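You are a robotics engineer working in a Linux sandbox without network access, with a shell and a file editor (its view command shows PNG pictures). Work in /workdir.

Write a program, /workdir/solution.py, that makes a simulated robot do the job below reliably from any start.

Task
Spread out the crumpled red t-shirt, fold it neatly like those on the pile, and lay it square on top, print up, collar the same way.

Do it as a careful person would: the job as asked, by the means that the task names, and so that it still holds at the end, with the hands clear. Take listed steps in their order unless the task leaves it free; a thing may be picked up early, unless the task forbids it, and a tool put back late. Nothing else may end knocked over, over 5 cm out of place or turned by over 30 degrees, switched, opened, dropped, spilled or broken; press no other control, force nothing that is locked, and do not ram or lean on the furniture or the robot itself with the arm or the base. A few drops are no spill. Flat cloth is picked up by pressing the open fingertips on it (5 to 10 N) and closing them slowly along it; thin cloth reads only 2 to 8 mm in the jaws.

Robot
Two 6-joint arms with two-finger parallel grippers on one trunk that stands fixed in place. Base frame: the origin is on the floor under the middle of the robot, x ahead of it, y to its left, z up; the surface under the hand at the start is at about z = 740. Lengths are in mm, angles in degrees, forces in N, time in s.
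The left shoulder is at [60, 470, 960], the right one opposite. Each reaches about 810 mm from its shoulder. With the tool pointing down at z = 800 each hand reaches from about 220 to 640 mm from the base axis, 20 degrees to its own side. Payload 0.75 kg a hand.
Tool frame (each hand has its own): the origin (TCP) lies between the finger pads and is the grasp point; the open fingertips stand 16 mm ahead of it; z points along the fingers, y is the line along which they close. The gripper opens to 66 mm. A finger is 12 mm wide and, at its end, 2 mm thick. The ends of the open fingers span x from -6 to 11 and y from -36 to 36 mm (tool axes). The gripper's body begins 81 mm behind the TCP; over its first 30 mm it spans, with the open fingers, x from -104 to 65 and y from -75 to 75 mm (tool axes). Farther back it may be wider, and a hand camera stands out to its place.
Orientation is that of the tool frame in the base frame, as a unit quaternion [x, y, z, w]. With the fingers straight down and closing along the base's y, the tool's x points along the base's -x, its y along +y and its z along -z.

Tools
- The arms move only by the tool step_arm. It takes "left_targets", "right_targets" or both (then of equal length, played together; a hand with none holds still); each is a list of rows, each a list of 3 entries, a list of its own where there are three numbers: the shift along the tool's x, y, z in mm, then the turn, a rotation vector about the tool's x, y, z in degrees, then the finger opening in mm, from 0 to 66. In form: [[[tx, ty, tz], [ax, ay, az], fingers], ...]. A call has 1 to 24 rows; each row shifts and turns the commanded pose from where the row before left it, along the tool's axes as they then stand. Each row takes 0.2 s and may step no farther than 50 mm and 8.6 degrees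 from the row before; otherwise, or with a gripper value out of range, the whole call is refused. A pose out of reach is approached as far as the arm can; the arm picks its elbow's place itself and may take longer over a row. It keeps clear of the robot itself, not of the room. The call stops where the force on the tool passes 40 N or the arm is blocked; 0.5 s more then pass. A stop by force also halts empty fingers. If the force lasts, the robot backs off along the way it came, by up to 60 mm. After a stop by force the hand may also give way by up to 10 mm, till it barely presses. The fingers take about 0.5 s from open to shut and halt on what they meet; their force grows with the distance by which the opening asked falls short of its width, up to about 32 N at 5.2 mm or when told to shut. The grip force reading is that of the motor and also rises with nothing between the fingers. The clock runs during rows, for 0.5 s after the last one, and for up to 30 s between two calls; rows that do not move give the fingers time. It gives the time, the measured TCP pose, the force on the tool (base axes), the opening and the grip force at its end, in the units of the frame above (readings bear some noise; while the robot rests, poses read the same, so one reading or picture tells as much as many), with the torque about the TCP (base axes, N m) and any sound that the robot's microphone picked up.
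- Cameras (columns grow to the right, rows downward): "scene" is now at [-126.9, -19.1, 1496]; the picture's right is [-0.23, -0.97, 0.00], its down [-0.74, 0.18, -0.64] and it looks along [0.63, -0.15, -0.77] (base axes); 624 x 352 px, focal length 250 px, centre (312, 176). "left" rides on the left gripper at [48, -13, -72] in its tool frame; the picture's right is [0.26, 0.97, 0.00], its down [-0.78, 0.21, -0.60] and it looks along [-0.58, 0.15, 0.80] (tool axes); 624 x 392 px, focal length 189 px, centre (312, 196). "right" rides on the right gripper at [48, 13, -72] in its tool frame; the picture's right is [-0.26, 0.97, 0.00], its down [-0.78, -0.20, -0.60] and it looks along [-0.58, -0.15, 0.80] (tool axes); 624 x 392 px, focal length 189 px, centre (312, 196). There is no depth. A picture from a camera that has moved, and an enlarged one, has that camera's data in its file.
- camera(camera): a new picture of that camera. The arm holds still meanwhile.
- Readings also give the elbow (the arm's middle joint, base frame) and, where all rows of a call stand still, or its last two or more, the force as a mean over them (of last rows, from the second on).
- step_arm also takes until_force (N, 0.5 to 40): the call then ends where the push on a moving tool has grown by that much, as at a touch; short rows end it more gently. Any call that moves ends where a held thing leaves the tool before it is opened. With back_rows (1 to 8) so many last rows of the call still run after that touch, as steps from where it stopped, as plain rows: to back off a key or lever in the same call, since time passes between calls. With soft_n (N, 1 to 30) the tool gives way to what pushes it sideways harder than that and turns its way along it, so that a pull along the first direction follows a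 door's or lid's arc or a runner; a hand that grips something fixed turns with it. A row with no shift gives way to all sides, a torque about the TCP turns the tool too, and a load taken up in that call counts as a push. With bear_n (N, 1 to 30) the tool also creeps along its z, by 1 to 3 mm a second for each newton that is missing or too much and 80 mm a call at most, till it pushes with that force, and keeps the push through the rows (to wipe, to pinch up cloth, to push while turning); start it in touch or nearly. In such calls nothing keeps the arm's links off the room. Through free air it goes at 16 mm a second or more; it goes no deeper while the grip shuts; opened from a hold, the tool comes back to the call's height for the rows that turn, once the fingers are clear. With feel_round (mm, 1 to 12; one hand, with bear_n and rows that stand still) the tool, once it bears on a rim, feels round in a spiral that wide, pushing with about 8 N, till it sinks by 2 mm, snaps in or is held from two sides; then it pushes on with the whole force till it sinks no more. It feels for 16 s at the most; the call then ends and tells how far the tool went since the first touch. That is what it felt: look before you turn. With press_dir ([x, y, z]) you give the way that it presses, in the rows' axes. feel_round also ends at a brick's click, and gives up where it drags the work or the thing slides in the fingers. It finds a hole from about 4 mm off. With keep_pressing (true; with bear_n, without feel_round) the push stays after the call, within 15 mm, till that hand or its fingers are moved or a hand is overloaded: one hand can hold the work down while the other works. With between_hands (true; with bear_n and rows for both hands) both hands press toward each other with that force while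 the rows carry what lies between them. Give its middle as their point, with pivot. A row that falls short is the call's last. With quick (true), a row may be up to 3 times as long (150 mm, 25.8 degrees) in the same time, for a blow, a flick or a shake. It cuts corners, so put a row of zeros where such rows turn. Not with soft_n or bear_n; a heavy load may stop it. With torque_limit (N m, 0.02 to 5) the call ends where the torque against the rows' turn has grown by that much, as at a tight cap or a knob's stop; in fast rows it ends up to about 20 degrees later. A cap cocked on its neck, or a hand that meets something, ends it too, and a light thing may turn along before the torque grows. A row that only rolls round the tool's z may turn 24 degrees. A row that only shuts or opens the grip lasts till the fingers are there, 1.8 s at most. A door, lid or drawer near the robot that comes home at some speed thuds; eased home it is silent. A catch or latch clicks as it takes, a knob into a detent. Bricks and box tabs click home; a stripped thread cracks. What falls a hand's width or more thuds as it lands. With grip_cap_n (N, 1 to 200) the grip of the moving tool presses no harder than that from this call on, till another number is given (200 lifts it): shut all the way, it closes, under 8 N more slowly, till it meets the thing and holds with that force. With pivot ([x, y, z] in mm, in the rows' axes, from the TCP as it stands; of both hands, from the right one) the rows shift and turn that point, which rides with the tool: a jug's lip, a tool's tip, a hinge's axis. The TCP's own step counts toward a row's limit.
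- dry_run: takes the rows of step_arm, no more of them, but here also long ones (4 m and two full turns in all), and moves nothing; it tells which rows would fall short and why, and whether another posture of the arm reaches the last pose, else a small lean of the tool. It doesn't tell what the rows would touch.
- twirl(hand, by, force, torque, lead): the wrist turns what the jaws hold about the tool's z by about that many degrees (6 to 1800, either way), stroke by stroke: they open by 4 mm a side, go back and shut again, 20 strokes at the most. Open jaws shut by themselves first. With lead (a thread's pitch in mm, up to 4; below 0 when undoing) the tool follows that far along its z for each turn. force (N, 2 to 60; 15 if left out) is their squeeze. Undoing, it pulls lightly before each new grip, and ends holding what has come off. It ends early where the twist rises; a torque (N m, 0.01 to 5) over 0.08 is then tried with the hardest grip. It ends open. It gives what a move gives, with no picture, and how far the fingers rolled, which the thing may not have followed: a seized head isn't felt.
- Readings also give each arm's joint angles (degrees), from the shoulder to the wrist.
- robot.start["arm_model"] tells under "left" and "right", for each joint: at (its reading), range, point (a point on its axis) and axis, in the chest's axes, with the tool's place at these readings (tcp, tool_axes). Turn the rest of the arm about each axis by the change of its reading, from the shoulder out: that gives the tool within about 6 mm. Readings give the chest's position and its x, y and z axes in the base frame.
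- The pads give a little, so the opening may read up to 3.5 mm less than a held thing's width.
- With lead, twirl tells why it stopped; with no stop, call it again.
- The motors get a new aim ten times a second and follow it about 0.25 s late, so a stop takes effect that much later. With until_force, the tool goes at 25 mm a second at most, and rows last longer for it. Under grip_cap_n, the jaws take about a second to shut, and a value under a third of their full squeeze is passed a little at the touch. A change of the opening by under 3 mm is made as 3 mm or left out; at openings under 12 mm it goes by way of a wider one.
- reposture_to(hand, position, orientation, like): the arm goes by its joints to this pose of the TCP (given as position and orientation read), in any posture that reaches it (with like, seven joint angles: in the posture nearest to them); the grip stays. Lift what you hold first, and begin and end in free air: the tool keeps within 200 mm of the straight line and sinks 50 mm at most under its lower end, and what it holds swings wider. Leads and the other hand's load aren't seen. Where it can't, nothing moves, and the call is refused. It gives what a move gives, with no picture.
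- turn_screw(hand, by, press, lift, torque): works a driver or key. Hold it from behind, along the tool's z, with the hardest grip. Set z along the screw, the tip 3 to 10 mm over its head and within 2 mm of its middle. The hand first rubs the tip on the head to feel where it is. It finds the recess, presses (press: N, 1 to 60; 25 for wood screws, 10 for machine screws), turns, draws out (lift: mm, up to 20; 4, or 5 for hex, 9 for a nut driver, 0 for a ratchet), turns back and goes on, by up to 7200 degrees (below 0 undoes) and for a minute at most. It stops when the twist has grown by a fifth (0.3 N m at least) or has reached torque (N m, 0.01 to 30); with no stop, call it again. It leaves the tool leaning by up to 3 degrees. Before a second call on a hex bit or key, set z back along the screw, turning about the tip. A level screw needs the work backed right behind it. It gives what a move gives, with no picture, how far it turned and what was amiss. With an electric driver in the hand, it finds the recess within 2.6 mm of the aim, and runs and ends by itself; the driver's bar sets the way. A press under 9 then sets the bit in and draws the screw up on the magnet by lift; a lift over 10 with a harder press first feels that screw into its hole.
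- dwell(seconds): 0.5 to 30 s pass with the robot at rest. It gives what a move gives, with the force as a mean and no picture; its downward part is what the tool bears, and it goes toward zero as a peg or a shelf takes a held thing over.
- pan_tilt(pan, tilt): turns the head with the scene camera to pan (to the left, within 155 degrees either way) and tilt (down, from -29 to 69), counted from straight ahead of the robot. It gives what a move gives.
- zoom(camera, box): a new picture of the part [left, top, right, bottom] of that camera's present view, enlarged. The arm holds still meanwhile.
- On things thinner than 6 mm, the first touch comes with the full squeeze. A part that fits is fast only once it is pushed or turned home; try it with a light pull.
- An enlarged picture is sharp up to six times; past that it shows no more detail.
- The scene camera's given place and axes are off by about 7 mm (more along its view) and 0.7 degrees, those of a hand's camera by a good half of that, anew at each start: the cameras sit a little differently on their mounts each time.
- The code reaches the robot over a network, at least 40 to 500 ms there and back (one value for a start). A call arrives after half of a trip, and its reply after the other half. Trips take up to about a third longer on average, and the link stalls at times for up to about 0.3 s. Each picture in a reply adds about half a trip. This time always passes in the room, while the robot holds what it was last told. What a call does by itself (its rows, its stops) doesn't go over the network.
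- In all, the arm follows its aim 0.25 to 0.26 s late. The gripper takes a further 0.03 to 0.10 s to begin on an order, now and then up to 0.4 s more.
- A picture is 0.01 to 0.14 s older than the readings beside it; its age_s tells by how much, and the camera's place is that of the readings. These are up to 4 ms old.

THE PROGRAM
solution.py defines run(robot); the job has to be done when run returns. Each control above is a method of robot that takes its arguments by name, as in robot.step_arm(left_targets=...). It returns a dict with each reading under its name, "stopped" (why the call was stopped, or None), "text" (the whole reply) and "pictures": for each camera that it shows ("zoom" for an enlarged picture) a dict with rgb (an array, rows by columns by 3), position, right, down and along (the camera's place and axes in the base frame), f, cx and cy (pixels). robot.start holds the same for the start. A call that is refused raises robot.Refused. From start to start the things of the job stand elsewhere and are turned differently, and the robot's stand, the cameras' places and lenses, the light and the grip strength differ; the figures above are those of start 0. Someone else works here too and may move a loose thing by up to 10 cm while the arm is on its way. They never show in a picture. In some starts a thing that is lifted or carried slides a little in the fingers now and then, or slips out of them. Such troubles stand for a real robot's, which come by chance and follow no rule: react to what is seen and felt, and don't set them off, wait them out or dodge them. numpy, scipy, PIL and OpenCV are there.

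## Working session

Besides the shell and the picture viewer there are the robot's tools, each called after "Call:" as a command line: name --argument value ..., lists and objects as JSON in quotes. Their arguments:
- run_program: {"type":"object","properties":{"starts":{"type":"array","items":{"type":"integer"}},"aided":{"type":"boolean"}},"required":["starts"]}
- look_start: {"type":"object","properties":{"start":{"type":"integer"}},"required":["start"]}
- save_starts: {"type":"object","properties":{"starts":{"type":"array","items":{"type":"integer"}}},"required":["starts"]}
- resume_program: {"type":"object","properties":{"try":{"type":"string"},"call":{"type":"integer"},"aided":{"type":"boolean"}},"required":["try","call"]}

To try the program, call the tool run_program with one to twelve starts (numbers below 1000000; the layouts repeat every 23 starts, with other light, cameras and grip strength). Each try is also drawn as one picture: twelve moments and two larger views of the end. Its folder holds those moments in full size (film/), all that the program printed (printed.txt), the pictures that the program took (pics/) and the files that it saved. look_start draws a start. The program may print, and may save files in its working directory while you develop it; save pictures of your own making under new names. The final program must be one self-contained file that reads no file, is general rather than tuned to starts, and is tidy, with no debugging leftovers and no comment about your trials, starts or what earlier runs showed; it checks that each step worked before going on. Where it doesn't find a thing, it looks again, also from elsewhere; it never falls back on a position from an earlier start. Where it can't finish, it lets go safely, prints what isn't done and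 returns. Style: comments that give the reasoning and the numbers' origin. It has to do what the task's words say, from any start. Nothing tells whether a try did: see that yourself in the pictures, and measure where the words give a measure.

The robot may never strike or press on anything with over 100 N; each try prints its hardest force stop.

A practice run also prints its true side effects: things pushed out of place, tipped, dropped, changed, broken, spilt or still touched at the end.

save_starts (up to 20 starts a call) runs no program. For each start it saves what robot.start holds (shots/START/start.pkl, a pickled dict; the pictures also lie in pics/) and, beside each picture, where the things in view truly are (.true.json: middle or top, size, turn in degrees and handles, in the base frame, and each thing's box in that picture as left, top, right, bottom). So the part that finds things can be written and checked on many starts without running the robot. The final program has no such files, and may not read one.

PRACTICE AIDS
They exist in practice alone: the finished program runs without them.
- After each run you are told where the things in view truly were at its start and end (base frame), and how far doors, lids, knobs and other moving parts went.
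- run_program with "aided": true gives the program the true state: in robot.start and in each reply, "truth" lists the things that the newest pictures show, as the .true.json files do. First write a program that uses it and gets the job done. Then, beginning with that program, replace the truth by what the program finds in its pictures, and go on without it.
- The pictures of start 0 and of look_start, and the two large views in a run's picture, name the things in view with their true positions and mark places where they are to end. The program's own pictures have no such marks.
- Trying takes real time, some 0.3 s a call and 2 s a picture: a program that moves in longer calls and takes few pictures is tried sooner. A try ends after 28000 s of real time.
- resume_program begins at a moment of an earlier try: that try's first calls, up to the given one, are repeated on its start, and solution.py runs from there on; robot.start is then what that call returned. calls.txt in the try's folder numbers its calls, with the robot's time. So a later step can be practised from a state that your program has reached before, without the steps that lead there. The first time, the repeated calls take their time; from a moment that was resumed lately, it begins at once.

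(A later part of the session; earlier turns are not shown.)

View /workdir/view/a.png

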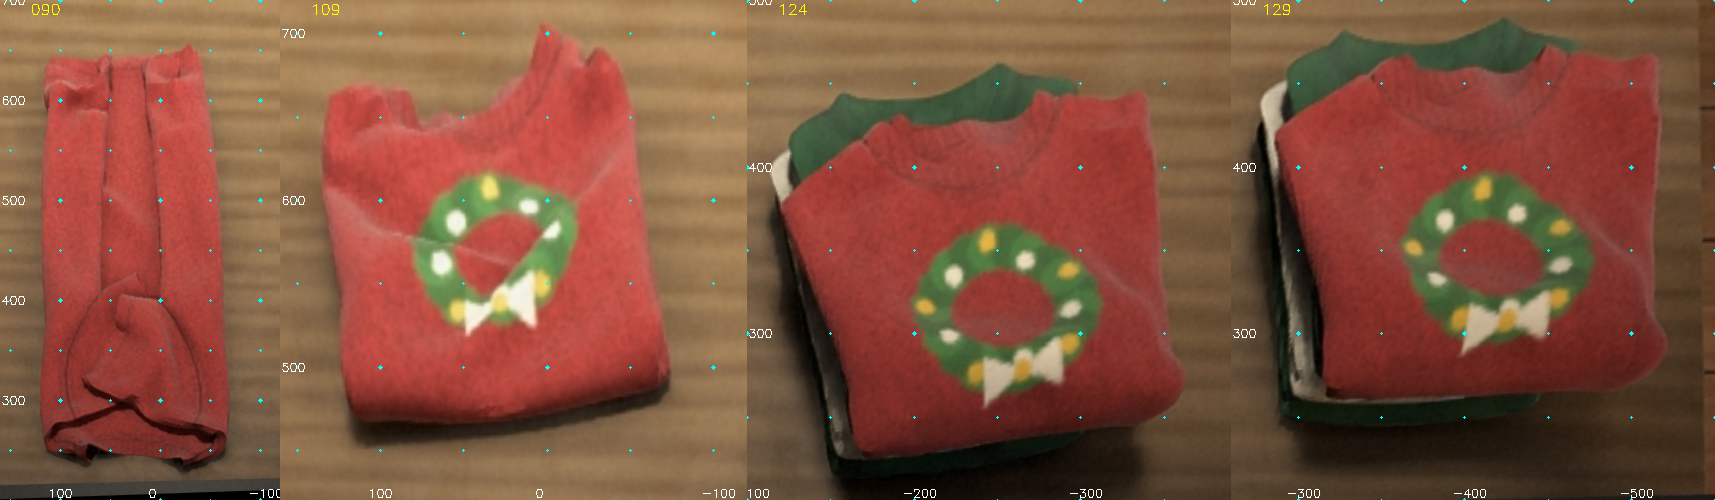

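View /workdir/runs/029_start0/film.png

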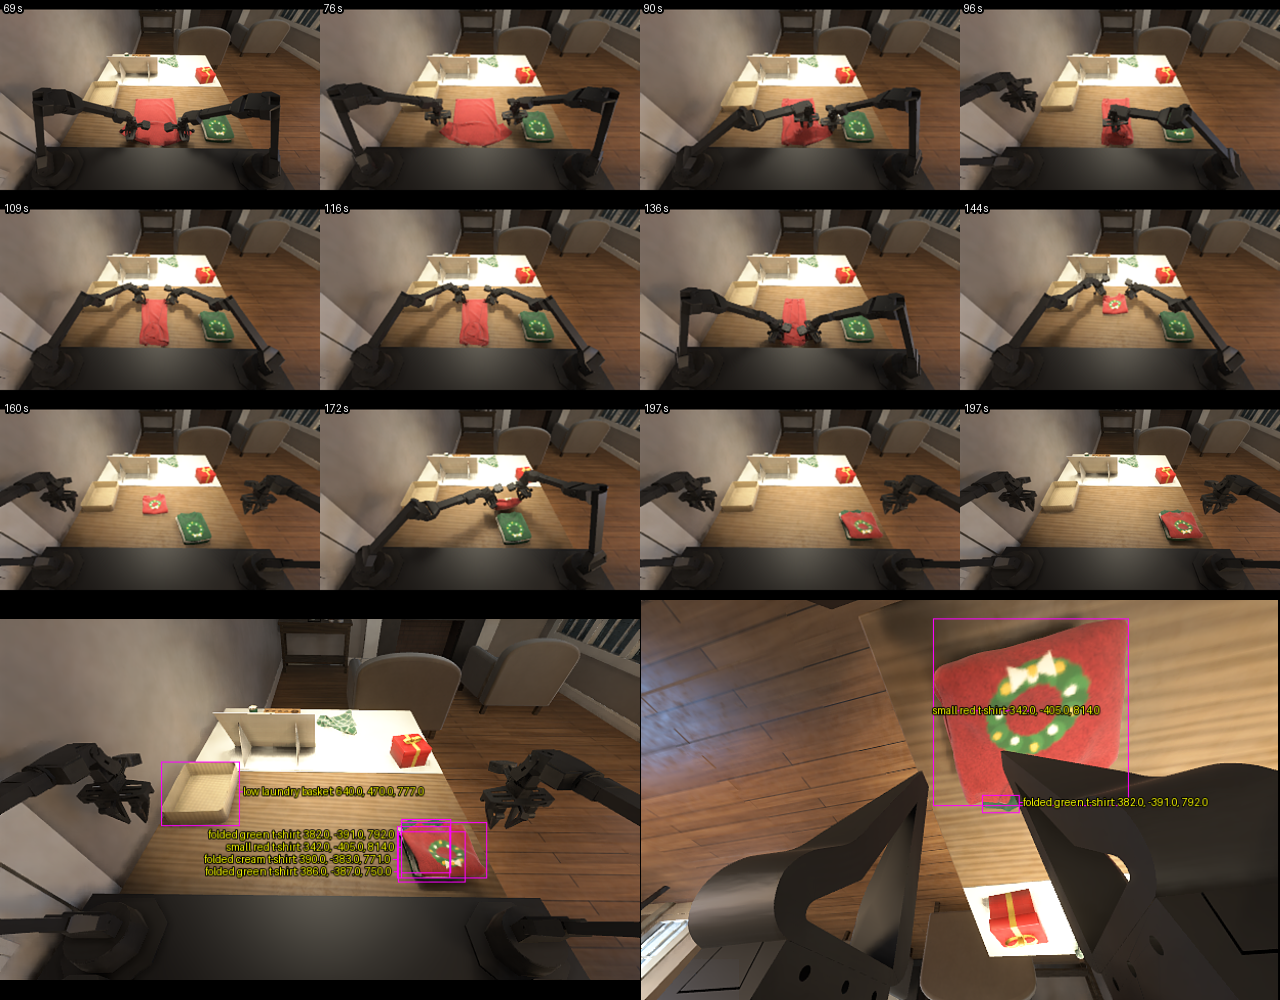

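```bash
cd /workdir; ls; wc -l src/*; cat build.sh; cat src/a_motion.py
```

```text
__pycache__
build.sh
exp
pics
runs
shots
solution.py
src
start0
tools
view
  199 src/a_motion.py
  242 src/b_vision.py
  354 src/c_job.py
   45 src/dev_log.py
  840 total
#!/bin/bash
cd /workdir; cat src/[a-c]_*.py src/dev_log.py exp/$1.py > solution.py; python -m py_compile solution.py
from collections import namedtuple

import cv2
import numpy as np
from scipy import ndimage, optimize
from scipy.spatial.transform import Rotation as Rot

LEFT, RIGHT = 'left', 'right'
HANDS = (LEFT, RIGHT)
SIDE = {LEFT: 1, RIGHT: -1}          # sign of y on each hand's own side
OTHER = {LEFT: RIGHT, RIGHT: LEFT}
SHOULDER = {hand: np.array([60., 470 * SIDE[hand], 960]) for hand in HANDS}
TABLE = 740.
TIP = np.array([3., 0, 15])          # middle of the fingertips, in the tool frame
DOWN = Rot.from_quat([0, 1, 0, 0])   # fingers down, closing along the base's y


class Setback(Exception):
    """A step did not work out; the job goes on from what is then seen."""


def vec(*parts):
    return np.hstack(parts).astype(float)


def unit(v):
    return v / np.linalg.norm(v)


def direction(degrees):
    return np.array([np.cos(np.radians(degrees)), np.sin(np.radians(degrees))])


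def bearing(v):
    return np.degrees(np.arctan2(v[1], v[0]))


def wrap(degrees, period=360):
    return (degrees + period / 2) % period - period / 2


# ---------------------------------------------------------------- the arms

def radial(hand, point):
    """Heading from the hand's shoulder to a point."""
    return bearing(np.asarray(point)[:2] - SHOULDER[hand][:2])


def attitude(yaw, lean=0, toward=None):
    """Fingers down and closing across the heading yaw, then leant so that they point toward a heading."""
    axis = vec(direction((yaw if toward is None else toward) - 90), 0)
    return Rot.from_rotvec(axis * np.radians(lean)) * Rot.from_euler('z', yaw, degrees=True) * DOWN


def lean_of(rot):
    return np.degrees(np.arccos(np.clip(-rot.apply([0, 0, 1])[2], -1, 1)))


def steepest(tip):
    """The lean at which the gripper's body (65 mm to the side, 97 mm behind the tips) is 15 mm over the table."""
    return np.interp(tip[2] - TABLE, [0, 30, 70, 300], [46, 55, 66, 82])


def spare_reach(hand, tip, rot):
    """Reach left over at a pose, in mm.

    From the arm model: upper arm 306, forearm 300, wrist to TCP 200. The shoulder stops with the
    elbow 302 out and 46 up, so below that only the forearm reaches on.
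    """
    wrist = tip - rot.apply(TIP + [0, 0, 200]) - SHOULDER[hand]
    out = np.hypot(wrist[0], wrist[1])
    if wrist[2] > 90:
        return 603 - np.hypot(out, wrist[2])
    return 300 - np.hypot(max(out - 302, 0), wrist[2] - 46)


Goal = namedtuple('Goal', 'tip rot gap', defaults=(None, None, None))   # None: as before


def in_air(hand, tip, yaw=None, gap=None, lean=0, toward=None):
    """A goal that leans outward just as far as the reach asks; leaning in the arm's plane spares the wrist."""
    tip = vec(tip)
    out = radial(hand, tip)
    leans = np.arange(min(lean, steepest(tip)), steepest(tip) + 1, 2)
    rots = [attitude(out if yaw is None else yaw, each, out if toward is None else toward) for each in leans]
    spare = np.array([spare_reach(hand, tip, rot) for rot in rots])
    best = np.argmax(np.minimum(spare, 20))
    if spare[best] < 8:      # beyond reach: stop short in x, which keeps the hands' distance in y
        return in_air(hand, tip - [4, 0, 0], yaw, gap, lean, toward) if tip[0] > 250 else Goal(tip, rots[best], gap)
    return Goal(tip, rots[best], gap)


def within_reach(hand, goal):
    """The goal, leant outward by as little as keeps the wrist in reach; if that won't do, drawn in as well."""
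    out = radial(hand, goal.tip)
    rots = [attitude(0, more, out) * DOWN.inv() * goal.rot for more in range(0, 40, 2)]
    rots = rots[:1] + [rot for rot in rots if lean_of(rot) <= steepest(goal.tip)]
    rot = max(rots, key=lambda each: min(spare_reach(hand, goal.tip, each), 7))
    return Goal(goal.tip - vec(direction(out), 0) * max(5 - spare_reach(hand, goal.tip, rot), 0), rot, goal.gap)


def on_table(hand, tip, yaw=None, lean=0):
    """(yaw, lean) that puts both fingertips on a point, as near the wished yaw as reach allows; else None."""
    out = radial(hand, tip)
    yaw = out if yaw is None else out + wrap(yaw - out, 180)
    for turned in np.linspace(yaw, out, 10):
        for leant in range(lean, 45, 2):
            if spare_reach(hand, tip, attitude(turned, leant)) > 10:
                return turned, leant
    return None


class Arms:
    """Moves the fingertips along straight lines between goals given in the base frame."""

    def __init__(self, robot):
        self.robot = robot
        self.reading = robot.start
        self.bias = {hand: np.zeros(3) for hand in HANDS}
        self.asked = {}
        for hand in HANDS:
            gripping = self.reading[hand + '_grip_force'] > 3
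            self.asked[hand] = Goal(self.tip(hand), self.rot(hand), 0 if gripping else min(self.gap(hand), 66))

    def rot(self, hand):
        return Rot.from_quat(self.reading[hand + '_orientation'])

    def tip(self, hand):
        return vec(self.reading[hand + '_position']) + self.rot(hand).apply(TIP) + self.bias[hand]

    def yaw(self, hand):
        """The heading across which the fingers were last told to close."""
        return bearing(self.asked[hand].rot.apply([0, 1, 0])) - 90

    def correct(self, hand, by):
        """Note that the fingertips truly stand this much off from where they are read."""
        self.bias[hand] += by
        self.asked[hand] = self.asked[hand]._replace(tip=self.asked[hand].tip + by)

    def gap(self, hand):
        return self.reading[hand + '_finger_gap']

    def lag(self, hand):
        """How far the soft joints leave the fingertips from where they were sent."""
        return self.tip(hand) - self.asked[hand].tip

    def upward_force(self, hand):
        return self.reading[hand + '_contact_force'][2]

    def give(self, hand):
        """How far the arm yields to a newton from below: as a cantilever does, 1.4 mm at 650 from the shoulder."""
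        return 1.4 * (np.linalg.norm((self.tip(hand) - SHOULDER[hand])[:2]) / 650) ** 3

    def holds(self, hand):
        """Empty jaws read 0; the shirt's two layers read 1 mm, and 2 when doubled."""
        return self.asked[hand].gap == 0 and self.gap(hand) > 0.45

    def move(self, *ways, step=45):
        """Pass through the ways, each a dict of hand: Goal, in rows of at most step mm and 7.5 degrees."""
        hands = [hand for hand in HANDS if any(hand in way for way in ways)]
        track = [{hand: self.asked[hand] for hand in hands}]
        for way in ways:
            begin = track[-1]
            end = {hand: Goal(*(old if new is None else new for new, old in zip(way.get(hand, Goal()), begin[hand])))
                   for hand in hands}
            end = {hand: within_reach(hand, end[hand]) for hand in hands}
            shift = {hand: end[hand].tip - begin[hand].tip for hand in hands}
            turn = {hand: (begin[hand].rot.inv() * end[hand].rot).as_rotvec() for hand in hands}
            count = int(np.ceil(max(max(np.linalg.norm(shift[hand]) / step,
                                        np.degrees(np.linalg.norm(turn[hand])) / 7.5, 1) for hand in hands)))
            for part in np.arange(1, count + 1) / count:
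                track.append({hand: Goal(begin[hand].tip + part * shift[hand],
                                         begin[hand].rot * Rot.from_rotvec(part * turn[hand]), end[hand].gap)
                              for hand in hands})
        for first in range(0, len(track) - 1, 24):
            self.play(track[first:first + 25])

    def play(self, track):
        """One call of step_arm from the first pose of the track to its last."""
        rows = {}
        for hand in track[0]:
            poses = [(goal.tip - goal.rot.apply(TIP), goal.rot, goal.gap) for goal in (each[hand] for each in track)]
            rows[hand + '_targets'] = [
                [rot0.inv().apply(place - place0).tolist(), (rot0.inv() * rot).as_rotvec(degrees=True).tolist(), float(gap)]
                for (place0, rot0, _), (place, rot, gap) in zip(poses, poses[1:])]
        self.reading = self.robot.step_arm(**rows, grip_cap_n=30)
        self.asked.update(track[-1])
        strayed = any(np.linalg.norm(self.lag(hand)) > 50 for hand in track[0])
        if self.reading['stopped'] or 'out of reach' in self.reading['text'] or strayed:
            # The call ended early for both hands, so later rows start from where they stand.
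            for hand in track[0]:
                nearest = min(track[1:], key=lambda each: np.linalg.norm(each[hand].tip - self.tip(hand)))
                self.asked[hand] = Goal(self.tip(hand), self.rot(hand), nearest[hand].gap)
            raise Setback('a move ended early: %s' % (self.reading['stopped'] or 'out of reach'))

    @staticmethod
    def aside(hand):
        """Beside the work and out of the scene camera's way."""
        return Goal(vec(300, 470 * SIDE[hand], 980), attitude(0), 40)
```

```bash
cd /workdir; cat src/b_vision.py
```

```text
# ---------------------------------------------------------------- pictures

CELL = 2.                            # mm to a pixel of a plan view
CORNER = np.array([190., -560])      # base x, y of a plan view's first pixel
PLAN = CORNER + CELL * np.moveaxis(np.indices((300, 540)), 0, -1)   # base x, y of every pixel


class Picture:
    """A picture with its camera; fix turns the camera's axes by what calibration has found."""

    def __init__(self, data, fix=Rot.identity()):
        self.rgb = np.ascontiguousarray(data['rgb'])
        self.place = vec(data['position'])
        self.axes = fix.apply([data['right'], data['down'], data['along']])
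        self.focal, self.centre = data['f'], vec(data['cx'], data['cy'])

    def project(self, points):
        seen = (np.asarray(points, float) - self.place) @ self.axes.T
        return self.centre + self.focal * seen[..., :2] / seen[..., 2:]

    def ray(self, pixel):
        return unit(vec((pixel - self.centre) / self.focal, 1) @ self.axes)

    def sample(self, points):
        """The colours seen at a grid of points; black outside the picture."""
        pixels = (self.project(points) - 0.5).astype(np.float32)
        return cv2.remap(self.rgb, pixels[..., 0], pixels[..., 1], cv2.INTER_LINEAR)

    def plan(self, height):
        """The picture as seen from straight above, true for what lies at this height."""
        return self.sample(np.dstack([PLAN, np.full(PLAN.shape[:2], height)]))


def channels(rgb):
    return np.moveaxis(cv2.GaussianBlur(rgb.astype(np.float32), (0, 0), 0.7), -1, 0)


def is_red(rgb):
    """In any light the shirt's green lies a tenth of the way from its blue to its red, the wood's half way."""
    red, green, blue = channels(rgb)
    return (red > 30) & (green < 0.76 * red) & (green - blue < 0.29 * (red - blue))


def is_green(rgb):
    red, green, blue = channels(rgb)
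    return (green > 25) & (green > 1.05 * red) & (green > 1.12 * blue)


def disc(radius):
    return cv2.getStructuringElement(cv2.MORPH_ELLIPSE, (2 * radius + 1,) * 2)


def opened(mask, radius):
    return cv2.morphologyEx(mask.astype(np.uint8), cv2.MORPH_OPEN, disc(radius)) > 0


def closed(mask, radius):
    return cv2.morphologyEx(mask.astype(np.uint8), cv2.MORPH_CLOSE, disc(radius)) > 0


def largest(mask):
    labels, count = ndimage.label(mask)
    return labels == 1 + np.argmax(np.bincount(labels.ravel())[1:]) if count else mask


def area(mask):
    return mask.sum() * CELL ** 2


def at_points(plan, points):
    """A plan view's values at base x, y."""
    index = (np.asarray(points, float) - CORNER) / CELL
    return ndimage.map_coordinates(plan, np.moveaxis(np.atleast_2d(index), -1, 0), float, order=1, mode='nearest')


def outline(mask):
    """The outer boundary of a plan mask, in base x, y."""
    contours, _ = cv2.findContours(mask.astype(np.uint8), cv2.RETR_EXTERNAL, cv2.CHAIN_APPROX_NONE)
    return CORNER + CELL * max(contours, key=len)[:, 0, ::-1]


def shirt_in(rgb):
    """Masks of the shirt and of its green print; green that is not mostly ringed by red is something else."""
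    red = largest(opened(is_red(rgb), 1))
    printed = np.zeros_like(red)
    labels, count = ndimage.label(closed(is_green(rgb), 3) & ~red)
    for label in np.flatnonzero(np.bincount(labels.ravel())[1:] > 12) + 1:
        patch = labels == label
        rim = (cv2.dilate(patch.astype(np.uint8), disc(4)) > 0) & ~patch
        if red[rim].mean() > 0.3:
            printed |= patch
    return ndimage.binary_fill_holes(closed(red | printed, 2)), printed


class Frame:
    """A place and heading on the table: v runs along the heading, u to the left of it."""

    def __init__(self, origin, heading):
        self.origin, self.heading = vec(origin), wrap(heading)
        self.axes = np.array([direction(heading + 90), direction(heading)])

    def place(self, u, v):
        return self.origin + np.stack(np.broadcast_arrays(u, v), -1) @ self.axes

    def local(self, points):
        return (points - self.origin) @ self.axes.T


# ---------------------------------------------------------------- the shirt

# Half of the flat shirt's outline, measured in plan views: u from the middle line, v from the hem.
HEM, ARMPIT, CUFF_LOW, CUFF_HIGH, SEAM = (153, 0), (156, 248), (195, 235), (255, 320), (148, 390)
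HALF = np.array([(0, 0), HEM, ARMPIT, CUFF_LOW, CUFF_HIGH, SEAM, (62, 424), (53, 432), (28, 421), (0, 418)], float)
PATTERN = np.vstack([HALF, HALF[-2:0:-1] * [-1, 1]])


def trace(polygon, spacing=5):
    """Evenly spaced points round a polygon that runs anticlockwise, and their outward normals."""
    points, normals = [], []
    for begin, end in zip(polygon, np.roll(polygon, -1, 0)):
        count = max(int(np.linalg.norm(end - begin) / spacing), 1)
        points += [begin + (end - begin) * (k + 0.5) / count for k in range(count)]
        normals += [unit(end - begin)[::-1] * [1, -1]] * count
    return np.array(points), np.array(normals)


EDGE, NORMAL = trace(PATTERN)
YOKE = (EDGE[:, 1] > 255) | (abs(EDGE[:, 0]) > 200)    # sleeves, shoulders and neck
NECK = YOKE & (abs(EDGE[:, 0]) < 100)


class Sight:
    """The shirt as one picture shows it on the table."""

    def __init__(self, picture, height=TABLE + 4):
        self.picture = picture
        self.mask, self.printed = shirt_in(picture.plan(height))
        inside = self.mask.astype(np.uint8)
        self.depth = CELL * (cv2.distanceTransform(inside, cv2.DIST_L2, 5)
                             - cv2.distanceTransform(1 - inside, cv2.DIST_L2, 5) + 0.5 - inside)

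    def matches(self, frame):
        """For each point of the pattern's edge, whether there is cloth just inside it and none just outside."""
        inner, outer = (at_points(self.depth, frame.place(*(EDGE + by * NORMAL).T)) for by in (-6, 6))
        return (inner > 0) & (outer < 0)

    def edge(self, start, way):
        """The last point with cloth on a ray of up to 300 mm; its start if there is none."""
        points = start + np.arange(300)[:, None] * way
        return points[np.flatnonzero(vec(1, at_points(self.depth, points[1:])) > 0).max()]

    def settle(self, frame, part, slop=2):
        """Shift and turn the pattern till this part of its edge lies on the outline; stray points count little."""
        middle = EDGE[part].mean(0)

        def moved(pose):
            return Frame(Frame(pose[:2], pose[2]).place(*-middle), pose[2])

        fit = optimize.least_squares(lambda pose: at_points(self.depth, moved(pose).place(*EDGE[part].T)),
                                     vec(frame.place(*middle), frame.heading), loss='cauchy', f_scale=slop,
                                     x_scale=[1, 1, 0.3], max_nfev=25)
        return moved(fit.x)

    def find_yoke(self):
        """The pattern's pose that explains most of the outline by sleeves, shoulders and neck."""
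        coarse = cv2.resize(self.mask.astype(np.float32), None, fx=0.5, fy=0.5, interpolation=cv2.INTER_AREA)
        middle, reach = vec(0, 350), 70
        weights = np.where(NECK, 2., 1.)[YOKE]
        guesses = []
        for heading in range(0, 360, 6):
            kernel = np.zeros((2 * reach + 1,) * 2, np.float32)
            for by, sign in ((-7, 1), (7, -1)):
                cells = Frame([0, 0], heading).place(*(EDGE + by * NORMAL - middle)[YOKE].T) / (2 * CELL)
                np.add.at(kernel, tuple(np.round(cells).astype(int).T + reach), sign * weights)
            score = cv2.filter2D(coarse, -1, kernel, borderType=cv2.BORDER_CONSTANT)
            best = np.array(np.unravel_index(score.argmax(), score.shape))
            guesses.append((score.max(), heading, CORNER + CELL * (2 * best + 0.5)))
        frames = [self.settle(Frame(Frame(place, heading).place(*-middle), heading), YOKE)
                  for _, heading, place in sorted(guesses, key=lambda guess: -guess[0])[:6]]
        return max(frames, key=lambda frame: self.matches(frame)[YOKE] @ weights)


# ---------------------------------------------------------------- the pile

PILE_TOP = TABLE + 62                # three folded shirts of about 21 mm
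PILE_SIZE = vec(175, 215)            # of its top face as seen, across and along


def find_pile(picture):
    """The frame at the middle of the pile's top shirt, heading for its collar; None if it is not in full view."""
    plan = picture.plan(PILE_TOP - 8)     # the outline seen is that of the rounded edge, a little under the top
    green = is_green(plan)
    top = largest(opened(ndimage.binary_fill_holes(closed(largest(opened(green, 2)), 1)), 6))
    if not 0.75 < area(top) / PILE_SIZE.prod() < 1.25:
        return None
    edge = outline(top)

    def sides(heading):
        """Per side of the rectangle, the offsets of the outline's points along its middle part."""
        local = Frame(edge.mean(0), heading).local(edge)
        return [local[(abs(local[:, 1 - axis]) < 0.4 * PILE_SIZE[1 - axis]) & (sign * local[:, axis] > 0), axis]
                for axis in (0, 1) for sign in (-1, 1)]

    size, angle = cv2.minAreaRect(edge.astype(np.float32))[1:]
    rough = angle + (90 if size[1] > size[0] else 0)
    heading = min(rough + np.arange(-8, 8.1, 0.5), key=lambda each: sum(side.std() for side in sides(each)[:2]))
    right, left, near, far = sides(heading)
    # The collar's notch dents one short side, so those two are taken at their outermost.
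    pile = Frame(Frame(edge.mean(0), heading).place((np.median(left) + np.median(right)) / 2,
                                                    (np.percentile(near, 20) + np.percentile(far, 80)) / 2), heading)
    # The print's pale dots and bow lie toward the fold, away from the collar.
    red = channels(plan)[0]
    pale = top & (red > 1.6 * np.median(red[top])) & (ndimage.distance_transform_edt(top) > 6)
    if pale.any() and pile.local(PLAN[pale])[:, 1].mean() > 0:
        return Frame(pile.origin, heading + 180)
    return pile


def find_fingertip(picture, empty, tip, rot):
    """The pixel of a shut gripper's tip, given the same view without it; None if it is not near where it is read."""
    expected = picture.project(tip)
    along = unit(expected - picture.project(tip - rot.apply([0, 0, 30])))
    now, before = channels(picture.rgb), channels(empty.rgb)
    # The black fingers leave under half of the light that the table or the shirt gave; their shadow leaves more.
    nearby = np.hypot(*(np.indices(now.shape[1:]) - expected[::-1, None, None])) < 40
    finger = largest(nearby & (now[0] < 0.5 * before[0]))
    pixels = np.argwhere(finger)[:, ::-1] + 0.5
    if len(pixels) < 60:
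        return None
    ahead = pixels @ along
    found = pixels[ahead > ahead.max() - 1.5].mean(0)
    return found if np.linalg.norm(found - expected) < 32 else None


def find_near_edge(sight):
    """The least x at which the table is seen: it ends there, or the robot's grey plate hides the rest."""
    red, _, blue = channels(sight.picture.plan(TABLE))
    free = (abs(PLAN[0, :, 1] - 60) < 230) & (sight.depth[:70].max(0) < -20)
    warmth = np.median((red - blue)[:70, free], axis=1)
    return PLAN[np.flatnonzero(vec(0, warmth) < 0.55 * np.median(warmth[50:])).max(), 0, 0]
```

```bash
cd /workdir; head -c 29000 src/c_job.py
```

```text
# ---------------------------------------------------------------- the job

GRIP_U, GRIP_V = 148, 372            # where the shoulders are pinched: at the seams, 18 mm inside their edge
PACKET = vec(181, 221)
FOLD = 88                            # the side folds' distance from the middle line


class Job:
    def __init__(self, robot):
        self.robot, self.arms = robot, Arms(robot)
        self.fix = Rot.identity()
        self.view = self.pile = None
        self.near = self.middle = 0      # where the table begins in x, and the y along which the work is done

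    # ------------------------------------------------------------ looking

    def turn_head(self, pan=0, tilt=45):
        self.robot.pan_tilt(pan=pan, tilt=tilt)
        self.view = Picture(self.robot.camera(camera='scene')['pictures']['scene'])

    def zoom(self, low, high):
        """An enlarged picture of the box between two corners."""
        pixels = self.view.project(np.array(np.meshgrid(*zip(low, high))).reshape(3, -1).T)
        size = vec(self.view.rgb.shape[1::-1])
        box = vec(np.clip(pixels.min(0), 0, size - 20), np.clip(pixels.max(0), 20, size))
        return Picture(self.robot.zoom(camera='scene', box=box.astype(int).tolist())['pictures']['zoom'], self.fix)

    def look(self, height=TABLE + 4):
        return Sight(self.zoom([220, -270, TABLE], [740, 380, TABLE + 20]), height)

    def look_at_pile(self):
        picture = self.zoom([190, -560, TABLE], [640, -120, PILE_TOP])
        self.pile = find_pile(picture) or self.pile
        if self.pile is None:
            raise Setback('the pile is not in sight')

    def calibrate(self):
        """Make the scene camera and the hands agree, by showing it the shut fingertips from the side."""
        arms = self.arms
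        box = [250, -230, TABLE], [640, 230, TABLE + 100]
        empty = self.zoom(*box)
        shown = []
        for x in (310, 560):
            arms.move(*({hand: Goal(vec(x, y * SIDE[hand], z), attitude(-80 * SIDE[hand], 42), 0) for hand in HANDS}
                        for y, z in ((80, 870), (80, 835))))
            picture = self.zoom(*box)
            for hand in HANDS:
                pixel = find_fingertip(picture, empty, arms.tip(hand), arms.rot(hand))
                if pixel is not None:
                    shown.append((hand, arms.tip(hand) - picture.place, picture.ray(pixel)))
        if len(shown) >= 3:
            # What the hands have in common is the camera's error; what is left over is each hand's own.
            self.fix = Rot.align_vectors([sum(unit(read) for _, read, _ in shown)], [sum(ray for _, _, ray in shown)])[0]
            for hand in HANDS:
                rays = [(read, self.fix.apply(ray)) for whose, read, ray in shown if whose == hand]
                arms.correct(hand, np.mean([ray * read[2] / ray[2] - read for read, ray in rays], 0))
        self.step_aside()

    def survey(self):
        """Find the pile and the table's near edge, and choose where to work."""
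        self.look_at_pile()
        sight = self.look()
        self.near = find_near_edge(sight)
        # The spread shirt's sleeve must clear the pile; else the middle is best for both arms' reach.
        self.middle = max(self.pile.origin[1] + PILE_SIZE[0] / 2 + 12 + CUFF_HIGH[0], 10)

    # ------------------------------------------------------------ handling cloth

    def step_aside(self, *hands):
        arms = self.arms
        hands = hands or HANDS
        # Up and apart first: hands that lean toward each other would meet if they were set upright there.
        arms.move({hand: Goal(arms.asked[hand].tip + [0, 0, np.clip(830 - arms.asked[hand].tip[2], 0, 90)]) for hand in hands},
                  {hand: Goal(np.maximum(arms.asked[hand].tip + [0, 60 * SIDE[hand], 0], [-1e3, -1e3, 870])) for hand in hands},
                  {hand: arms.aside(hand) for hand in hands})

    def pinch(self, picks, gap=36, sight=None):
        """Pinch the cloth; picks gives each hand's (point, wished yaw[, least lean])."""
        arms = self.arms
        places, rots = {}, {}
        for hand, (point, *wish) in picks.items():
            places[hand] = vec(point, TABLE)
            pose = on_table(hand, places[hand], *wish)
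            if pose is None:
                raise Setback('the %s hand does not reach the place to pinch' % hand)
            rots[hand] = attitude(*pose)
        arms.move({hand: Goal(places[hand] + [0, 0, 95], rots[hand], gap) for hand in picks},
                  {hand: Goal(places[hand] + [0, 0, 45]) for hand in picks})
        if sight is not None and area(opened(self.look().mask & (sight.depth < -12), 3)) > 600:
            raise Setback('the shirt has been moved')
        # The joints' lag and friction stay as they are for as long as the hands go on sinking.
        friction = {hand: arms.upward_force(hand) for hand in picks}
        give = {hand: arms.give(hand) for hand in picks}
        arms.move({hand: Goal(places[hand] - arms.lag(hand) + [0, 0, 3 - 3 * give[hand]]) for hand in picks}, step=25)
        for _ in range(4):
            push = {hand: arms.upward_force(hand) - friction[hand] for hand in picks}
            deeper = {hand: Goal(arms.asked[hand].tip - [0, 0, np.clip((7 - push[hand]) * give[hand] + 2 * (push[hand] < 2), -3, 12)])
                      for hand in picks}
            if min(push.values()) > 2.5:
                break
            arms.move(deeper)
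        arms.move(deeper, {hand: Goal(gap=0) for hand in picks}, {hand: Goal() for hand in picks})
        self.check_hold(*picks)

    def check_hold(self, *hands):
        for hand in hands:
            if not self.arms.holds(hand):
                raise Setback('the %s hand has no cloth in it' % hand)

    def carry(self, *ways, step=45):
        self.arms.move(*ways, step=step)
        self.check_hold(*{hand for way in ways for hand in way})

    def let_go(self, *hands, gap=30):
        self.arms.move({hand: Goal(gap=gap) for hand in hands})
        self.step_aside(*hands)

    # ------------------------------------------------------------ spreading out

    def take_corner(self, sight):
        """Pinch the heap's sharpest corner: folds are round, so this is likely a corner of the shirt itself."""
        edge = outline(sight.mask)
        cloth = sight.mask.astype(np.float32)
        blunt = np.mean([at_points(cv2.filter2D(cloth, -1, disc(r) / disc(r).sum()), edge) for r in (6, 10, 16, 25)], 0)
        hand = LEFT if edge[:, 1].mean() > -130 else RIGHT
        for index in np.argsort(blunt + np.linalg.norm(edge - SHOULDER[hand][:2], axis=1) / 8000):
            around = PLAN[sight.mask & (np.linalg.norm(PLAN - edge[index], axis=2) < 30)]
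            point = edge[index] + 14 * unit(around.mean(0) - edge[index])
            if point[0] > self.near + 10 and on_table(hand, vec(point, TABLE)):
                self.pinch({hand: (point,)}, sight=sight)
                return hand
        raise Setback('the shirt is out of reach')

    def trail(self, hand):
        """Let the shirt hang from this hand, then draw it aside so that its lowest end comes to lie on the table."""
        side, x = SIDE[hand], 365
        y = -45 if hand == LEFT else 90
        # The shirt's diagonal is 520 long: at 560 over the table all of it hangs free.
        self.carry({hand: in_air(hand, self.arms.asked[hand].tip + [0, 0, 150])}, {hand: in_air(hand, [x, y, TABLE + 560])})
        self.carry({hand: in_air(hand, [x, y + 50 * side, TABLE + 530])}, {hand: in_air(hand, [x, y + 220 * side, TABLE + 370])})
        edge = outline(self.look().mask)
        end = edge[np.argmin(edge[:, 1] * side)]
        edge = edge[np.linalg.norm(edge - end, axis=1) < 160]
        # Of that end the far side is taken, which the camera sees without the hanging part in the way.
        outward = direction(-50 * side)
        return edge[np.argmax(edge @ outward)] - 14 * outward

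    @staticmethod
    def pair(x, y, z, span, square=False):
        """Both hands abreast, span apart; if square, closing along x and leaning straight ahead."""
        def goal(hand, ahead):
            tip = [ahead, y + SIDE[hand] * span / 2, z]
            return in_air(hand, tip, -90 * SIDE[hand], toward=0) if square else in_air(hand, tip)

        reached = min(goal(hand, x).tip[0] for hand in HANDS)
        return {hand: goal(hand, reached) for hand in HANDS}

    def hanging(self, x):
        """Masks of the shirt and its print in the upright plane at x, and the y and z of their pixels."""
        z, y = np.meshgrid(np.arange(1220, 700, -CELL), np.arange(-300, 420, CELL), indexing='ij')
        rgb = self.zoom([x, -250, TABLE], [x, 380, 1200]).sample(np.dstack([np.full_like(y, x), y, z]))
        return *shirt_in(rgb), y, z

    def stretch(self, y):
        """Raise both hands and part them till the cloth between them is nearly straight; gives their distance."""
        span = np.linalg.norm(self.arms.tip(LEFT) - self.arms.tip(RIGHT))
        self.carry(self.pair(480, y, 1090, span - 20), self.pair(600, y, 1140, span))
        for _ in range(3):
            mask, _, ys, zs = self.hanging(600)
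            between = (abs(ys[0] - y) < span / 8) & mask.any(0)
            if not between.any():
                raise Setback('the shirt is not seen hanging')
            sag = np.mean([self.arms.tip(hand)[2] for hand in HANDS]) - np.median(zs[mask.argmax(0), 0][between])
            slack = 8 * max(sag, 0) ** 2 / (3 * span)     # a parabola's length beyond its chord
            LOG('span', span, 'sag', sag, 'slack', slack)
            if slack < 12 or span >= 490:
                break
            span = min(span + 0.75 * slack, 490)
            self.carry(self.pair(600, y, 1140, span))
        return span

    def shake_out(self, sight):
        """From a heap to a shirt laid out by its diagonal, which leaves neck and shoulders flat."""
        hand = self.take_corner(sight)
        self.pinch({OTHER[hand]: (self.trail(hand),)})
        y = self.middle + 25
        span = self.stretch(y)
        x = self.near + 60
        self.carry(self.pair(x + 270, y, 1080, span), self.pair(x + 40, y, 825, span), self.pair(x, y, 765, span))
        self.let_go(*HANDS)

    def lay_by_shoulders(self, sight, frame):
        """Hang the shirt from its shoulders and lay it toward the robot, so that the hem trails flat."""
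        points = sorted(frame.place([-GRIP_U, GRIP_U], GRIP_V), key=lambda point: -point[1])
        self.pinch({hand: (point, frame.heading + 90) for hand, point in zip(HANDS, points)}, 40, sight=sight)
        end = self.near + 420 - GRIP_V
        far = end + GRIP_V + 45

        def at(x, height):
            return self.pair(x, self.middle, TABLE + height, 2 * GRIP_U + 8, square=True)

        self.carry({hand: in_air(hand, vec(point, 860), self.arms.yaw(hand)) for hand, point in zip(HANDS, points)},
                   at(520, 340), at(far, GRIP_V + 40))
        self.hanging(far)
        self.carry(at(far, GRIP_V + 8), at(far - 60, GRIP_V - 40), at(end + 90, 75), at(end + 30, 25), at(end, 10))
        self.let_go(*HANDS)

    # ------------------------------------------------------------ folding

    def middle_line(self, sight, frame):
        """The spread shirt's own frame: from the middle of its hem to the middle of its neck."""
        frame = sight.settle(frame, np.ones(len(EDGE), bool), slop=10)
        neck = sight.settle(frame, YOKE & (abs(EDGE[:, 0]) < 170), slop=4).place(0, 418)
        low = np.mean([sight.edge(frame.place(0, v), sign * frame.axes[0]) for v in (40, 70, 100) for sign in (-1, 1)], 0)
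        return Frame(sight.edge(low, unit(low - neck)), bearing(neck - low))

    def strip_line(self, sight, frame):
        """The frame of the shirt once its sides are folded in."""
        top, low = (np.mean([sight.edge(frame.place(0, v), sign * frame.axes[0]) for v in vs for sign in (-1, 1)], 0)
                    for vs in ((300, 330, 360), (60, 100, 140)))
        return Frame(sight.edge(low, unit(low - top)), bearing(top - low))

    def turn_over(self, paths, drop):
        """Carry each hand's pinch along an arc from one point to another, ending drop above the table."""
        def at(hand, angle):
            (begin, end), part = paths[hand], (1 - np.cos(angle)) / 2
            # Flatter than a half circle, so that the flap never gets taut and pulls at the rest.
            height = max(12 + 0.28 * np.linalg.norm(end - begin), 38) * np.sin(angle) + drop * angle / np.pi
            return Goal(vec(begin + part * (end - begin), TABLE + height), self.arms.asked[hand].rot)

        self.carry(*({hand: at(hand, angle) for hand in paths} for angle in np.linspace(0, np.pi, 7)[1:]), step=35)

    def wipe_off(self, wipes):
        """Let go on the move: the cloth's end stands upright in the jaws, and the trailing finger lays it flat."""
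        tips = {hand: self.arms.asked[hand].tip for hand in wipes}
        self.arms.move(*({hand: Goal(tips[hand] + vec(part * wipes[hand], up), gap=24) for hand in wipes}
                         for part, up in ((0.05, 0), (0.2, 0), (0.55, 0), (1, 0), (1.1, 40))))
        self.step_aside(*wipes)

    def fold_sleeves(self, sight, frame):
        signs = {hand: np.sign(frame.axes[0, 1]) * SIDE[hand] for hand in HANDS}
        edge = frame.local(outline(sight.mask))
        tips = {hand: edge[np.argmax(edge @ [signs[hand], 0.15])] - [20 * signs[hand], 3] for hand in HANDS}
        self.pinch({hand: (frame.place(*tips[hand]), frame.heading) for hand in HANDS}, 40, sight=sight)
        for hand, drop in zip(HANDS, (8, 15)):
            (u, v), outward = tips[hand], signs[hand] * frame.axes[0]
            self.turn_over({hand: (frame.place(u, v), frame.place(signs[hand] * (2 * FOLD + 35) - u, v + 24))}, drop + 14)
            sight = self.look(TABLE + 8)
            fold = np.median([(sight.edge(frame.place(0, each), outward) - frame.origin) @ outward for each in range(330, 385, 10)])
            more = np.clip(2 * (fold - FOLD), 0, 70)
            LOG('fold at', fold, 'more', more); strip(sight,frame)
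            self.carry({hand: Goal(self.arms.asked[hand].tip + vec(-more * outward + 4 * frame.axes[1], -14))}, step=25)
            self.wipe_off({hand: -45 * outward})

    def tuck_hem(self, sight, frame):
        """The sleeves' pull fades toward the hem and leaves it too wide: draw its flaps further in."""
        picks, paths, wipes = {}, {}, {}
        edge = frame.local(outline(sight.mask))
        edge = edge[edge[:, 1] < 75]
        for hand in HANDS:
            sign = np.sign(frame.axes[0, 1]) * SIDE[hand]
            width, v = edge[np.argmax(sign * edge[:, 0])] * [sign, 1]
            LOG('hem', hand, width, v)
            if width > 122:       # the corner has not come over: take it from the table
                v = max(v, 22)
                begin, end, yaw, wipe = (width - 16, v), (48, v + 5), frame.heading, 22
            elif width > 101:     # a narrow flap lies on top: take it by its middle
                u = width - 0.6 * (HEM[0] - width)
                begin, end, yaw, wipe = (u, 42), (max(u - 2 * (width - 80), 22), 42), frame.heading + 90, 0
            else:
                continue
            paths[hand] = [frame.place(sign * u, v) for u, v in (begin, end)]
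            picks[hand], wipes[hand] = (paths[hand][0], yaw), -sign * wipe * frame.axes[0]
        if picks:
            self.pinch(picks, 30, sight=sight)
            self.turn_over(paths, 12)
            self.wipe_off(wipes)
        return bool(picks)

    def corners(self, sight, frame, v, way, inset):
        """For each hand a point inside the corner of a folded shirt's end, which lies from v along way (1 or -1)."""
        points = {}
        for hand in HANDS:
            sign = np.sign(frame.axes[0, 1]) * SIDE[hand]
            side = np.median([frame.local(sight.edge(frame.place(0, v + way * each), sign * frame.axes[0]))[0] for each in range(0, 50, 10)])
            points[hand] = sight.edge(frame.place(side - 20 * sign, v), way * frame.axes[1]) - inset * way * frame.axes[1]
        return points

    def abreast(self, frame, span, v, z, yaw=90, leans=(22, 22)):
        """Both hands side by side over a frame that heads away from the robot."""
        return {hand: in_air(hand, vec(frame.place(SIDE[hand] * span / 2, v), z), frame.heading - yaw * SIDE[hand],
                             lean=lean, toward=frame.heading - 0.8 * yaw * SIDE[hand]) for hand, lean in zip(HANDS, leans)}

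    def fold_in_half(self, sight, frame):
        """Bring the shoulders over onto the hem; gives the packet's frame, from its far end toward the robot."""
        points = self.corners(sight, frame, 335, 1, 17)
        self.pinch({hand: (points[hand], frame.heading - 110 * SIDE[hand], 22) for hand in HANDS}, 38, sight=sight)
        span = np.linalg.norm(points[LEFT] - points[RIGHT])
        here = Frame((points[LEFT] + points[RIGHT]) / 2, frame.heading + 180)
        # Raising the shoulders draws the hem into reach, by about half of the height beyond the first 25 mm.
        height = np.clip(25 + 2 * (frame.origin[0] - 600), 70, 160)
        self.carry(self.abreast(here, span - 16, 0, TABLE + height, 100))
        sight = self.look(TABLE + 6)
        sides = [sight.edge(frame.place(0, v), sign * frame.axes[0]) for v in (110, 130, 150) for sign in (-1, 1)]
        hem = sight.edge(np.mean(sides, 0), here.axes[1])
        end = here.local(hem)[1] + 8
        LOG('height', height, 'hem', hem, 'end', end)
        there = Frame(here.place(here.local(hem)[0], 0), here.heading)
        self.carry(*(self.abreast(there, span - 4, part * end, TABLE + up, yaw)
                     for part, up, yaw in ((0.2, 85, 95), (0.45, 65, 88), (0.85, 55, 72), (1, 22, 68))), step=35)
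        SNAP(self,(220,-270,740),(740,380,760))
        self.wipe_off({hand: 28 * here.axes[1] for hand in HANDS})
        return Frame(hem, frame.heading)

    def slide_pile(self, goal):
        """Push the pile sideways to a frame with both open fingers, low on its bottom shirt."""
        arms, pile = self.arms, self.pile
        sign = np.sign(pile.local(goal.origin)[0])

        def at(frame, clear, z):
            return Goal(vec(frame.place(-sign * (102 + clear), 0), z), attitude(frame.heading + 90 * sign, 35), 66)

        arms.move({RIGHT: at(pile, 28, 900)}, {RIGHT: at(pile, 28, TABLE + 32)})
        z = TABLE + 9 - arms.lag(RIGHT)[2]
        arms.move({RIGHT: at(pile, 28, z)}, {RIGHT: at(pile, 0, z + 6)}, {RIGHT: at(goal, 0, z + 8)},
                  {RIGHT: at(goal, 0, z + 8)}, {RIGHT: at(goal, 25, z + 16)}, step=16)
        arms.move({RIGHT: at(goal, 35, 900)}, {RIGHT: arms.aside(RIGHT)})

    def draw_onto_pile(self, sight, frame):
        """Take the packet by its fold and draw it up over the pile's far edge; its tail stays down, which keeps it shut."""
        length = np.percentile(frame.local(outline(sight.mask))[:, 1], 90)
        points = self.corners(sight, frame, length - 70, 1, 20)
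        leans = (42, 4)
        self.pinch({hand: (points[hand], frame.heading + 90, lean) for hand, lean in zip(HANDS, leans)}, 44, sight=sight)
        span = np.linalg.norm(points[LEFT] - points[RIGHT])
        here, pile = Frame((points[LEFT] + points[RIGHT]) / 2, frame.heading + 180), self.pile
        LOG('length', length, 'span', span)

        def at(place, v, z, closer=12):
            return self.abreast(place, span - closer, v, z, 90, leans)

        behind = Frame(pile.place(0, 130), pile.heading)
        between = Frame((here.place(0, 70) + behind.origin) / 2, behind.heading + 5)
        self.carry(at(here, 20, TABLE + 65), at(here, 70, TABLE + 135), at(between, 0, TABLE + 135), at(behind, 0, TABLE + 135), step=30)
        self.carry(at(pile, 30, PILE_TOP + 118), at(pile, -10, PILE_TOP + 145), step=25)
        SNAP(self,(200,-450,740),(700,200,900))
        self.carry(at(pile, -55, PILE_TOP + 85, 4), at(pile, -85, PILE_TOP + 35, 0), step=25)
        SNAP(self,(200,-450,740),(700,200,900))
        lag = {hand: self.arms.lag(hand) for hand in HANDS}
        LOG('lag', lag)
        self.carry({hand: goal._replace(tip=goal.tip - lag[hand]) for hand, goal in at(pile, -100, PILE_TOP + 22, 0).items()})
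        self.wipe_off({hand: -22 * pile.axes[1] for hand in HANDS})
```

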